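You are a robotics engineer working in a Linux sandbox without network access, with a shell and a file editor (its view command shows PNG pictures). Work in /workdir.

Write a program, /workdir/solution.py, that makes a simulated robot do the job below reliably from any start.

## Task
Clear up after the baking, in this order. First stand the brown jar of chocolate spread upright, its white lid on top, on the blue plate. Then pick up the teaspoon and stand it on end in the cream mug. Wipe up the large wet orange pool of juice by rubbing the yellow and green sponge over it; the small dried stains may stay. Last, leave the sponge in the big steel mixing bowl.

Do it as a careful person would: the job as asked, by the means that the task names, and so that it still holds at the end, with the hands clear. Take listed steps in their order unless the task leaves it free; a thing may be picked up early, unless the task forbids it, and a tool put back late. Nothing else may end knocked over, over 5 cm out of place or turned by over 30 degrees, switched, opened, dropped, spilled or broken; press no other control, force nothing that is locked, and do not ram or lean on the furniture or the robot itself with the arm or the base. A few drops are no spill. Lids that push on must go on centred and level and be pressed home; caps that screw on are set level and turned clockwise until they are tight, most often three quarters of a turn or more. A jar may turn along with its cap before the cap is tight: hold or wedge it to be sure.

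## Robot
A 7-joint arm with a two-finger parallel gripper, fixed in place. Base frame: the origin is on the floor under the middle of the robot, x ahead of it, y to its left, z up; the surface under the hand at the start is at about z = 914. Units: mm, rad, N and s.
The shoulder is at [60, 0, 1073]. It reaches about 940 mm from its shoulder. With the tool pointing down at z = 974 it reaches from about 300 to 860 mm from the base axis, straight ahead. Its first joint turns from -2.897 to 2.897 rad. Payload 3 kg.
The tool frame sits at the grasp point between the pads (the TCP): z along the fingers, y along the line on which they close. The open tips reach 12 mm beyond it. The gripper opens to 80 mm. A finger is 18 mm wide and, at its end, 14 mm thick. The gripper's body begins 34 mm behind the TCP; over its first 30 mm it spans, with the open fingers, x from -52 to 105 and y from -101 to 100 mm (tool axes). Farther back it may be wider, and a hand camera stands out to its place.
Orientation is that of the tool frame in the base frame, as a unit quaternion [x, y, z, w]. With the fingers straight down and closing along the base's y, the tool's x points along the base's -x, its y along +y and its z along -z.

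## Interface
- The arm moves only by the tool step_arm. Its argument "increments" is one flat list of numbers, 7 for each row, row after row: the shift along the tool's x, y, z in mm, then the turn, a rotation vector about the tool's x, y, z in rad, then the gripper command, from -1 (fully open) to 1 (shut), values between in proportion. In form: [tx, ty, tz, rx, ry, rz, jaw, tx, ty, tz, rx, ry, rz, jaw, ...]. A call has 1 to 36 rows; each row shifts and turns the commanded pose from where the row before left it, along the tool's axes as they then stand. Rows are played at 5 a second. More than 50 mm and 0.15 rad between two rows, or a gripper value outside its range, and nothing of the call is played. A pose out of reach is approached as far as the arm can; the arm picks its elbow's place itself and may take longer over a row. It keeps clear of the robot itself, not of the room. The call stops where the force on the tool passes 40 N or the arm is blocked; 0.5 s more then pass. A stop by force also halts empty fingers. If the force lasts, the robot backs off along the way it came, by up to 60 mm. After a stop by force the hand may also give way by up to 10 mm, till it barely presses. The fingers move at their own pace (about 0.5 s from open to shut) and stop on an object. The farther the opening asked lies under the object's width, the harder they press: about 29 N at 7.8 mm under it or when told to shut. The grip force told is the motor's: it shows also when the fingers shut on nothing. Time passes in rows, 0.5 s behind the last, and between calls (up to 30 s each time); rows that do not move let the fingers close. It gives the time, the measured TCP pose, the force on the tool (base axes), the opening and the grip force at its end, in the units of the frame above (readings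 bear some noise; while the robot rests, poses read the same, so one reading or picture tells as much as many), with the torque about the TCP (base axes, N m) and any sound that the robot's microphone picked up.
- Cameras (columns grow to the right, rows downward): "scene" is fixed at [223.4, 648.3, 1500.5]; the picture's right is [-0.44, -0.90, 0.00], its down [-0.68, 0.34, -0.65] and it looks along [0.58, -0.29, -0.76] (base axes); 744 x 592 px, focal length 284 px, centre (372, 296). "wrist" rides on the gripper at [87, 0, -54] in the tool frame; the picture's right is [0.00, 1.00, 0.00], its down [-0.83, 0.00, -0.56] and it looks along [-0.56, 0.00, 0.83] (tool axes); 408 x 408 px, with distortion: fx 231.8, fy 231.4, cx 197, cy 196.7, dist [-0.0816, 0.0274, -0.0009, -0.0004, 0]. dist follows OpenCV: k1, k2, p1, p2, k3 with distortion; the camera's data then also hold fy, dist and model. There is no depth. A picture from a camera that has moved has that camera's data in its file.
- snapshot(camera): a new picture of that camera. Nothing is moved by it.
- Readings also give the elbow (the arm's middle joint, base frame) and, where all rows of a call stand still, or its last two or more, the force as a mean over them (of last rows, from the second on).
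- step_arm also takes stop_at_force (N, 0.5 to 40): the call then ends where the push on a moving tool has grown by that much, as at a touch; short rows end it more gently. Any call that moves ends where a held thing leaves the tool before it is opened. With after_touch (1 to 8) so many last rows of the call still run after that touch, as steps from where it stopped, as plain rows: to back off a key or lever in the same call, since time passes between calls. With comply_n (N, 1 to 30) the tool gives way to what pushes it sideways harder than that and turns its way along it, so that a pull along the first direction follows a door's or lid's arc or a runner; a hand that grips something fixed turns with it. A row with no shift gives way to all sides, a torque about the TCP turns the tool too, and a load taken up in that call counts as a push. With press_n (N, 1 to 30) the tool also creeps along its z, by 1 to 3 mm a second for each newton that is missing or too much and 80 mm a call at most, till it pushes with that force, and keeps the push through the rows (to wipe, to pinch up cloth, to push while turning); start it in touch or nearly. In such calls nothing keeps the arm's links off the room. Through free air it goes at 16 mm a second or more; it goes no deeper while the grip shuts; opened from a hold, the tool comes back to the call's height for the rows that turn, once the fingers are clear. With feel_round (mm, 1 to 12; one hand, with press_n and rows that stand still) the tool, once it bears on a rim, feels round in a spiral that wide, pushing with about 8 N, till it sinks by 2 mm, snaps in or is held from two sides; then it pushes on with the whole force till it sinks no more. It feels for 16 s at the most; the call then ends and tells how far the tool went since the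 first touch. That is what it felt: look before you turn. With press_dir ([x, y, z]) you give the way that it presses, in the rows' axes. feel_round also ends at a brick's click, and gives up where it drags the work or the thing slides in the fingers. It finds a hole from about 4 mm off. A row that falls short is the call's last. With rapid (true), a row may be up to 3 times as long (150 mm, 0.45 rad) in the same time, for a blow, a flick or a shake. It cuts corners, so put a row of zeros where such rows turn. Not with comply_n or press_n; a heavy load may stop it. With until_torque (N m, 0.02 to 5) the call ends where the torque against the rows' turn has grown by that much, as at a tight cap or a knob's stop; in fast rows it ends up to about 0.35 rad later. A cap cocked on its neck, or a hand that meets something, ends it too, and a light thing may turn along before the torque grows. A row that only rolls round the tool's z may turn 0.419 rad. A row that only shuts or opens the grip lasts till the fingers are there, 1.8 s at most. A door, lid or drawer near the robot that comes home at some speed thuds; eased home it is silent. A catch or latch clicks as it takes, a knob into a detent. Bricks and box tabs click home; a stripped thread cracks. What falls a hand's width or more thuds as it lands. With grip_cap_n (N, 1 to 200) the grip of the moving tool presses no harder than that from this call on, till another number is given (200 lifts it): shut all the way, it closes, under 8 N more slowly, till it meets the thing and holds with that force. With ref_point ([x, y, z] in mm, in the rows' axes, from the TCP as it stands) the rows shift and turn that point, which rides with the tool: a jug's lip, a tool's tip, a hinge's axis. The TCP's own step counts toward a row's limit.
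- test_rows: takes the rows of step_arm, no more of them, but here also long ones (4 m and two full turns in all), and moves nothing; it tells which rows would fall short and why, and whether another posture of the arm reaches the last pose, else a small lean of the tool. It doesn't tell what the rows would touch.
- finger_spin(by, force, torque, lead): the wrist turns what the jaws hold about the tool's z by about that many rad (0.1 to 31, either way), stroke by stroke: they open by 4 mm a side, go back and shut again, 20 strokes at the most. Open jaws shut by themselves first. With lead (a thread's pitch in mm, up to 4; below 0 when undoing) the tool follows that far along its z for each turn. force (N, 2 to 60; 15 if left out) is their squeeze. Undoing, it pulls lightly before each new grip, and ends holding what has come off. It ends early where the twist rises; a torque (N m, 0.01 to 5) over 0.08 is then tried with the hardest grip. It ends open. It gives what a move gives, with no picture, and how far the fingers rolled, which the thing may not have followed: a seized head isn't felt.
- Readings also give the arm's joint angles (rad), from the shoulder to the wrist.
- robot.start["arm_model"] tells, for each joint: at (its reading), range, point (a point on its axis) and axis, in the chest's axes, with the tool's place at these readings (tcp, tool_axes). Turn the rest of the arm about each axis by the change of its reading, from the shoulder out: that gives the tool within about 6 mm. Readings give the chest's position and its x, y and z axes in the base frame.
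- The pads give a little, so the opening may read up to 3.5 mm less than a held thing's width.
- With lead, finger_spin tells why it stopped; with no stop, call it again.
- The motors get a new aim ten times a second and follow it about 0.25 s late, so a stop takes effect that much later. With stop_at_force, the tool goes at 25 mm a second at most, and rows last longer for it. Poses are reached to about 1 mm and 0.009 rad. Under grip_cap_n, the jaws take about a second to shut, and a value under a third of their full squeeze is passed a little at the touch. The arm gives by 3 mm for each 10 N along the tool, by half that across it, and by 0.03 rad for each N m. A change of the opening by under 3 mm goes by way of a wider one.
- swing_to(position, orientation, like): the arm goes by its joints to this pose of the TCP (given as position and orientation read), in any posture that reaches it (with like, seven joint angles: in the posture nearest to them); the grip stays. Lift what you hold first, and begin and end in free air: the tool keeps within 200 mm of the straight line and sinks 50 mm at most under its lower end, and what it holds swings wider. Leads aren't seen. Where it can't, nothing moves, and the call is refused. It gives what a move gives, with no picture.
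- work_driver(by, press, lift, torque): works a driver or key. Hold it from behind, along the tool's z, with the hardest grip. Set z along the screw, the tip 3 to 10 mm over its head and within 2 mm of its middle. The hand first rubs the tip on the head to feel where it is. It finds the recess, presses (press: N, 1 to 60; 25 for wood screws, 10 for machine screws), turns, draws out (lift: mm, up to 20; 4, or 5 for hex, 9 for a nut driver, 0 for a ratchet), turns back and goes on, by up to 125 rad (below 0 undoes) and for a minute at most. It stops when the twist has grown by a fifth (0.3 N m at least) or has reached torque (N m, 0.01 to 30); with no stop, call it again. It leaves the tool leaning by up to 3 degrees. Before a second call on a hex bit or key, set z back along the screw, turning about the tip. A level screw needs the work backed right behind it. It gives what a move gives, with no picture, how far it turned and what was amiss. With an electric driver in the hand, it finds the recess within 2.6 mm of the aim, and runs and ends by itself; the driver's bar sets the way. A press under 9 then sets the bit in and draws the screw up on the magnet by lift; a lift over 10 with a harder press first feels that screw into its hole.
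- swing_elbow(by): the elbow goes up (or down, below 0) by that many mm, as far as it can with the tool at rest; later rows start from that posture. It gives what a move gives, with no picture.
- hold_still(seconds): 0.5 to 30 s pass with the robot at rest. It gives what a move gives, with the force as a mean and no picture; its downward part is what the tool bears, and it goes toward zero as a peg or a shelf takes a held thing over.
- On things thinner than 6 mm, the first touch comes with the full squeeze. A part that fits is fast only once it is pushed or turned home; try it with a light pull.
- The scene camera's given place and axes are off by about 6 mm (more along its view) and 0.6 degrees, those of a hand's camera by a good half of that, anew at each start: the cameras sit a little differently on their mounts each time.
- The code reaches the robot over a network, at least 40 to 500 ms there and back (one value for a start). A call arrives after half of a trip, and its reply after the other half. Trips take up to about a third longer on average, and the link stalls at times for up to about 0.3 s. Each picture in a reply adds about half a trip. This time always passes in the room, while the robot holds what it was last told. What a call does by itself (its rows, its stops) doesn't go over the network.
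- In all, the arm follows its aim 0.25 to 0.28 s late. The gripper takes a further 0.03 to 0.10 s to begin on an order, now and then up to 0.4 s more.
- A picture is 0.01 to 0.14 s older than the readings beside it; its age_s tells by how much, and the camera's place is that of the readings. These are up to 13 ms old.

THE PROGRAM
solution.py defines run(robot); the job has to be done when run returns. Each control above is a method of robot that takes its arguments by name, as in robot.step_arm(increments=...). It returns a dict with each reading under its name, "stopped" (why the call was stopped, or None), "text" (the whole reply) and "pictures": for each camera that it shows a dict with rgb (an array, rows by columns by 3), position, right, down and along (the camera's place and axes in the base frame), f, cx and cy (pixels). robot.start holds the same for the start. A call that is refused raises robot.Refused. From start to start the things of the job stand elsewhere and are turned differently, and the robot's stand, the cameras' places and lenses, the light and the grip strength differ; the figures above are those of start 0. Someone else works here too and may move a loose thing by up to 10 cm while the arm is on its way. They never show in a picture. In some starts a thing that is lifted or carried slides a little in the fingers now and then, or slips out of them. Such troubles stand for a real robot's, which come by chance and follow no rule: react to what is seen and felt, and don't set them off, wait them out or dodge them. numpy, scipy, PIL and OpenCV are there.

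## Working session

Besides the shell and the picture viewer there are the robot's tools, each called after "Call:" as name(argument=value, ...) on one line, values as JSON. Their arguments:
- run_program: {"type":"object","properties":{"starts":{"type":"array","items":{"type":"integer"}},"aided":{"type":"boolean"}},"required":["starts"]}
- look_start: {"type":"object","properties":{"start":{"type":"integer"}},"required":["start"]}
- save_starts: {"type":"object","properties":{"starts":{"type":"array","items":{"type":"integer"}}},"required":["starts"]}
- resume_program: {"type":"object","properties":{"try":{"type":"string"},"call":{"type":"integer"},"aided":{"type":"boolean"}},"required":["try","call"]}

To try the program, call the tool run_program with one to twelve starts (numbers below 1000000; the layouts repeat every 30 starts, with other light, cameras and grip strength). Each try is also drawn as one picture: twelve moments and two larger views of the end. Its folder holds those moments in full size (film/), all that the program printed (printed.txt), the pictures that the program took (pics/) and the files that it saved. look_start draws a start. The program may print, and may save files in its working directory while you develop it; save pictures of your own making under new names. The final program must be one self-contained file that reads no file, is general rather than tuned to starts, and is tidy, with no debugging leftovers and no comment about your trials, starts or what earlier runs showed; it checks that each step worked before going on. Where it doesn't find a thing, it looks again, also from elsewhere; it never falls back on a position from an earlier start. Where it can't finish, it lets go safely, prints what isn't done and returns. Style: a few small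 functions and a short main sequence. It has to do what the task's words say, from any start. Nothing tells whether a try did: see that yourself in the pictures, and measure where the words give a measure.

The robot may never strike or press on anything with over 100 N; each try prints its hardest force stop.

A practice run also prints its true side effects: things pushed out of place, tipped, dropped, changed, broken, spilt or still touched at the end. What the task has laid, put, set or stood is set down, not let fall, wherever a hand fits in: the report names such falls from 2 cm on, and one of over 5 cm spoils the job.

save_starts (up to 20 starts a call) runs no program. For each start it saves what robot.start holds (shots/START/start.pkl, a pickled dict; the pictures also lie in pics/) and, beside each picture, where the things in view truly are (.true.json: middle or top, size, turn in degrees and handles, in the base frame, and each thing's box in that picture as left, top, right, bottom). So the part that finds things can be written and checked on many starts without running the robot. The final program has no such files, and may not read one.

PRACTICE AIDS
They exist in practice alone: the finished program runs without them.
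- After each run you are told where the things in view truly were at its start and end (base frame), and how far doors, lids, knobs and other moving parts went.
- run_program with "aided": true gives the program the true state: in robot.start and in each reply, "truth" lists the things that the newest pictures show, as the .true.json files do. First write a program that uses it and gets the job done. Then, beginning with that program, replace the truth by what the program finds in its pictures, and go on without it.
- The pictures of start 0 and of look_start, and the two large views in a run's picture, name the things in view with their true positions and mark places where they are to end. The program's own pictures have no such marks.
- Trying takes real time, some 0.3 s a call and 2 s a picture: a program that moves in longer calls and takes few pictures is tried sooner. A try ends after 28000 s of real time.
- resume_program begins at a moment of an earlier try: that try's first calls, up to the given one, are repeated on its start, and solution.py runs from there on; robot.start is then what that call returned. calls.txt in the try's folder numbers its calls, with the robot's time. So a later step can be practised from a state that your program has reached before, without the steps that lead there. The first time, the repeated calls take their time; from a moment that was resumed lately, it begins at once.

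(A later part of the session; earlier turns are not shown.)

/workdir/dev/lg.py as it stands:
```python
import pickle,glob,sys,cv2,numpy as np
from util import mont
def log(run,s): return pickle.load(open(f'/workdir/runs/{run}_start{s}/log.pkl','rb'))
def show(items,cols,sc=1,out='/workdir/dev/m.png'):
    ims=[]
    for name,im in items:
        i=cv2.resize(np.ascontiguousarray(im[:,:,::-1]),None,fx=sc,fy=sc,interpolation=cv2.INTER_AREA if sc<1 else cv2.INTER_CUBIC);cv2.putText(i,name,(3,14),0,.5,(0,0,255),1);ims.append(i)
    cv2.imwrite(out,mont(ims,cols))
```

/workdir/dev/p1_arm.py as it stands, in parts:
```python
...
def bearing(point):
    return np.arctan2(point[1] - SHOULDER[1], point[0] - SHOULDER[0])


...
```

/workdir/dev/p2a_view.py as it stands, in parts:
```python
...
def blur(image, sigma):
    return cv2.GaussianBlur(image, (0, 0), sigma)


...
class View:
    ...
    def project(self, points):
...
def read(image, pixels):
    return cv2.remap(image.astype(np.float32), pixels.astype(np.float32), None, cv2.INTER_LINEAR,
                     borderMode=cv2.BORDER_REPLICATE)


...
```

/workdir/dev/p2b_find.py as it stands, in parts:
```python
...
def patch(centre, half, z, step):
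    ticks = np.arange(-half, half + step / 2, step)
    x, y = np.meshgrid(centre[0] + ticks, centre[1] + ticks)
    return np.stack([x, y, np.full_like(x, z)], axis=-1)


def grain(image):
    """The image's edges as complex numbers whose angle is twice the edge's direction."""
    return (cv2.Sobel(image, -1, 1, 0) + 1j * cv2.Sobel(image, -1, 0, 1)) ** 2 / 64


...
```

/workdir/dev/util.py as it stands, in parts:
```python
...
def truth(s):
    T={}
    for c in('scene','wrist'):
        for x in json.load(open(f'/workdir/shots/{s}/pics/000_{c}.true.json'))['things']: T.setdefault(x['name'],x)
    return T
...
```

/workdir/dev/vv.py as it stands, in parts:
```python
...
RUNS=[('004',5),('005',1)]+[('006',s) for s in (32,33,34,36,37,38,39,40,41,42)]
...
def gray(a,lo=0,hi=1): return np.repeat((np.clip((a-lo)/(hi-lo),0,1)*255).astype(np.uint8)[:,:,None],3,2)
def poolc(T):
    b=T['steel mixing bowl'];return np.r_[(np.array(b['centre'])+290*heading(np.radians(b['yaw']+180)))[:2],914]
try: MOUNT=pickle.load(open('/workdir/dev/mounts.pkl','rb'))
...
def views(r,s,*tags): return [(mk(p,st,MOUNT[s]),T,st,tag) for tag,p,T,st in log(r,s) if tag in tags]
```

```bash
cd /workdir/dev && cat > p2e_held.py <<'E'


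def support(view, curves, spread):
    """How well the picture's edges follow each of these curves (n by m by 3), from -1 to 1."""
    pixels = view.project(curves)
    ahead = np.gradient(pixels, axis=1) @ [1, 1j]
    edges = grain(view.light) + 2 * grain(view.yellow) + 2 * grain(view.red)
    edges /= np.abs(edges) + 0.012 ** 2
    found = read(blur(edges.real, spread), pixels) + 1j * read(blur(edges.imag, spread), pixels)
    return -np.mean((found * np.conj(ahead) / (ahead + 1e-9)).real * read(view.free, pixels), axis=1)


def spoon_bowl():
    angles = np.linspace(-2.9, 2.9, 36)
    return np.c_[23.5 * np.cos(angles) - 23.5, 14.5 * np.sin(angles), 3 - 2.5 * np.cos(angles)]


def held_spoon(view, position, frame, tip, axis):
    """The held spoon's tip and axis in the tool's axes, given where they were; also the score of the fit."""
    pitch, length = np.arctan2(axis[2], axis[0]), (tip - GRIP_POINT) @ axis
    best = np.array([pitch, 0.0, length])
    for spans, counts, spread in (((0.8, 0.06, 28), (65, 7, 29), 1.5), ((0.06, 0.02, 4), (13, 9, 13), 0.6)):
        tries = best + np.array(list(product(*map(np.linspace, -np.array(spans), spans, counts))))
        turns = Rotation.from_euler("YZX", np.c_[-tries[:, 0], tries[:, 1], np.full(len(tries), np.pi)]).as_matrix()
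        tips = GRIP_POINT + tries[:, 2:] * turns[:, :, 0]
        curves = np.einsum("nij,mj->nmi", turns, spoon_bowl()) + tips[:, None]
        scores = support(view, curves @ frame.T + position, spread)
        pick = np.argmax(scores - 0.1 * np.abs(tries[:, 0] - pitch) - 0.003 * np.abs(tries[:, 2] - length))
        best = tries[pick]
    return tips[pick], turns[pick, :, 0], scores[pick], curves[pick]


GRIP_POINT = np.array([-2.0, 0.0, 10.0])
E
cat > t10.py <<'E'
from vv import *
items=[]
def theld(T,p,R):
    t=T['teaspoon'];c=np.array(t['centre']);ax=c-t['handles'][0];ax/=np.linalg.norm(ax)
    if abs(ax[2])<.9:
        z=-np.sin(np.radians(min(t['tilt'],180-t['tilt'])));ax[:2]*=np.sqrt(1-z*z)/np.linalg.norm(ax[:2]);ax[2]=z
    a=R.T@ax;return R.T@(c+70*ax-p),a
for r,s in RUNS:
    for v,T,st,tag in views(r,s,'spoonheld','mugready','mugover'):
        p,R=np.array(st['position']),Rotation.from_quat(st['orientation']).as_matrix();tt,ta=theld(T,p,R);t=time.time()
        if ta[0]<0 and ta[2]<.8: continue
        a0=np.array([np.cos(.6),0,np.sin(.6)])
        if ta[2]<.2: a0=np.array([1.,0,0])
        tip,axis,sc,cv=held_spoon(v,p,R,GRIP_POINT+104*a0,a0)
        print(s,tag,'%.2f'%sc,'tip',tip.round(),'true',tt.round(),'ang %.2f %.2f'%(np.arctan2(axis[2],axis[0]),np.arctan2(ta[2],ta[0])),st['width'],'%.1fs'%(time.time()-t),'BAD'*int(np.linalg.norm(tip-tt)>9))
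        im=v.picture['rgb'].copy()
        for q in v.project(cv@R.T+p).round().astype(int):
            if 0<=q.min() and q.max()<408: im[q[1],q[0]]=(255,0,0)
        items.append((f'{s}{tag[-5:]} {sc:.2f}',im[:200,120:280]))
show(items,12,1)
E
python3 t10.py
```

```text
5 spoonheld 0.71 tip [94. -2. 69.] true [92.  0. 66.] ang 0.55 0.55 7.7 0.1s 
5 mugready 0.65 tip [89. -2. 73.] true [92. -1. 67.] ang 0.60 0.55 7.7 0.1s 
5 mugover 0.70 tip [90. -2. 72.] true [94. -4. 65.] ang 0.60 0.52 7.7 0.1s 
1 spoonheld 0.31 tip [ 84.   4. -10.] true [14.  4. 72.] ang -0.23 1.54 2.4 0.1s BAD
1 spoonheld 0.77 tip [ 64.   0. 104.] true [ 65.   0. 104.] ang 0.96 0.94 7.7 0.1s 
1 mugready 0.69 tip [ 59.   0. 108.] true [ 65.  -2. 102.] ang 1.02 0.92 7.7 0.1s 
1 mugover 0.79 tip [ 60.   1. 108.] true [ 65.  -1. 102.] ang 1.01 0.92 7.7 0.1s 
33 spoonheld 0.78 tip [83.  1.  9.] true [85.  2.  6.] ang -0.01 0.00 6.3 0.1s 
33 spoonheld 0.61 tip [69.  1. 96.] true [66.  1. 98.] ang 0.88 0.90 7.2 0.1s 
33 mugready 0.75 tip [ 64.   1. 101.] true [65. -0. 98.] ang 0.94 0.90 7.2 0.1s 
33 mugover 0.68 tip [ 64.   0. 100.] true [66. -0. 99.] ang 0.94 0.90 7.2 0.1s 
34 spoonheld 0.74 tip [93.  1. 70.] true [93.  2. 68.] ang 0.56 0.55 7.5 0.1s 
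34 mugready 0.72 tip [89.  0. 69.] true [90.  0. 67.] ang 0.57 0.55 7.1 0.1s 
34 mugover 0.68 tip [88.  1. 73.] true [90. -0. 67.] ang 0.61 0.55 7.1 0.1s 
36 spoonheld 0.56 tip [ 95.   0. -18.] true [ 95.   3. -21.] ang -0.29 -0.30 6.9 0.1s 
36 spoonheld 0.59 tip [81.  2. 86.] true [78.  1. 85.] ang 0.74 0.79 7.2 0.1s 
36 mugready 0.75 tip [79.  1. 83.] true [79. -1. 82.] ang 0.73 0.73 7.2 0.1s 
36 mugover 0.77 tip [79.  1. 85.] true [83.  3. 79.] ang 0.74 0.68 7.2 0.1s 
37 spoonheld 0.66 tip [68.  1. 98.] true [69.  3. 95.] ang 0.90 0.87 7.2 0.1s 
38 spoonheld 0.70 tip [102.   1.  55.] true [101.   1.  56.] ang 0.41 0.45 7.6 0.1s 
38 mugready 0.70 tip [99. -0. 61.] true [100.   4.  57.] ang 0.46 0.43 7.6 0.1s 
38 mugover 0.70 tip [99. -1. 62.] true [100.  -1.  57.] ang 0.48 0.43 7.6 0.1s 
40 spoonheld 0.71 tip [97.  1.  8.] true [99.  2. 10.] ang -0.02 0.05 6.9 0.1s 
40 spoonheld 0.75 tip [93.  1. 68.] true [89.  1. 72.] ang 0.55 0.66 7.6 0.1s 
40 mugready 0.67 tip [87. -2. 71.] true [92.  0. 62.] ang 0.60 0.51 7.1 0.1s BAD
40 mugover 0.73 tip [85. -1. 72.] true [89. -2. 65.] ang 0.62 0.55 7.1 0.1s 
41 spoonheld 0.49 tip [98.  2. 17.] true [100.   0.  11.] ang 0.06 0.07 6.7 0.1s 
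41 spoonheld 0.67 tip [92.  1. 73.] true [89. -2. 72.] ang 0.59 0.63 7.4 0.1s 
41 mugready 0.76 tip [91. -1. 71.] true [95. -1. 64.] ang 0.57 0.49 7.4 0.1s 
41 mugover 0.61 tip [90. -1. 73.] true [93.  2. 68.] ang 0.60 0.56 7.4 0.1s 
42 spoonheld 0.33 tip [67. -3. 89.] true [ -6.  -5. 120.] ang 0.85 1.89 0.8 0.1s BAD
42 mugready 0.31 tip [66. -2. 87.] true [  1.  -4. 121.] ang 0.85 1.78 0.8 0.1s BAD
```

```bash
cd /workdir/dev
cat > t11.py <<'E'
from vv import *
items=[]
for r,s in (('005',1),('006',33),('006',34),('006',38),('006',40),('006',41)):
    VV=views(r,s,'pool');c=poolc(VV[0][1]);G=patch(c,110,914,1.)
    items.append((str(s),cv2.resize(VV[1][0].picture['rgb'],(221,221))))
    for v,T,st,tag in VV:
        px=v.project(G);items.append(('',np.clip(read(v.picture['rgb'],px),0,255).astype(np.uint8)))
    items.append(('',gray(blur(read(v.red+v.yellow,px),2),-.05,.2)))
show(items,8,1.08)
for s in range(30):
    T=truth(s)
    if not all(k in T for k in('sponge','mug','teaspoon')): print(s,'missing',end=' ');continue
    b=bearing(T['sponge']['centre']);print(s,np.array([bearing(x)-b for x in(T['mug']['centre'],T['teaspoon']['centre'],poolc(T),T['steel mixing bowl']['centre'])]),end=' ')
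E
python3 t11.py
```

```text
0 [-0.23 -0.12  0.04 -0.62] 1 [-0.22 -0.24 -0.02 -0.67] 2 [-0.19  0.08  0.18 -0.59] 3 [-0.16 -0.08  0.07 -0.53] 4 [-0.34 -0.34 -0.03 -0.68] 5 [ 0.02  0.27  0.38 -0.36] 6 [-0.25 -0.09 -0.   -0.7 ] 7 [-0.31 -0.12 -0.06 -0.7 ] 8 [-0.19  0.03  0.12 -0.64] 9 [-0.19 -0.34 -0.12 -0.76] 10 [-0.36 -0.27 -0.04 -0.69] 11 [-0.08  0.32  0.22 -0.43] 12 [-0.38 -0.29 -0.02 -0.76] 13 [-0.29 -0.18  0.04 -0.61] 14 [-0.2  -0.15  0.02 -0.64] 15 [-0.17 -0.22  0.05 -0.53] 16 [-0.29 -0.08  0.07 -0.49] 17 [-0.09 -0.2  -0.03 -0.69] 18 [-0.2  -0.24  0.01 -0.64] 19 [-0.43 -0.29 -0.26 -0.85] 20 [-0.58 -0.26 -0.13 -0.71] 21 [-0.27 -0.14  0.01 -0.72] 22 [-0.21 -0.24 -0.07 -0.64] 23 [-0.18 -0.09 -0.01 -0.58] 24 [-0.45 -0.41 -0.27 -0.93] 25 [-0.24 -0.25 -0.04 -0.67] 26 [-0.16 -0.34 -0.08 -0.72] 27 [-0.21 -0.23  0.05 -0.61] 28 [-0.21 -0.4   0.01 -0.72] 29 [-0.55 -0.29 -0.33 -1.06] 
```

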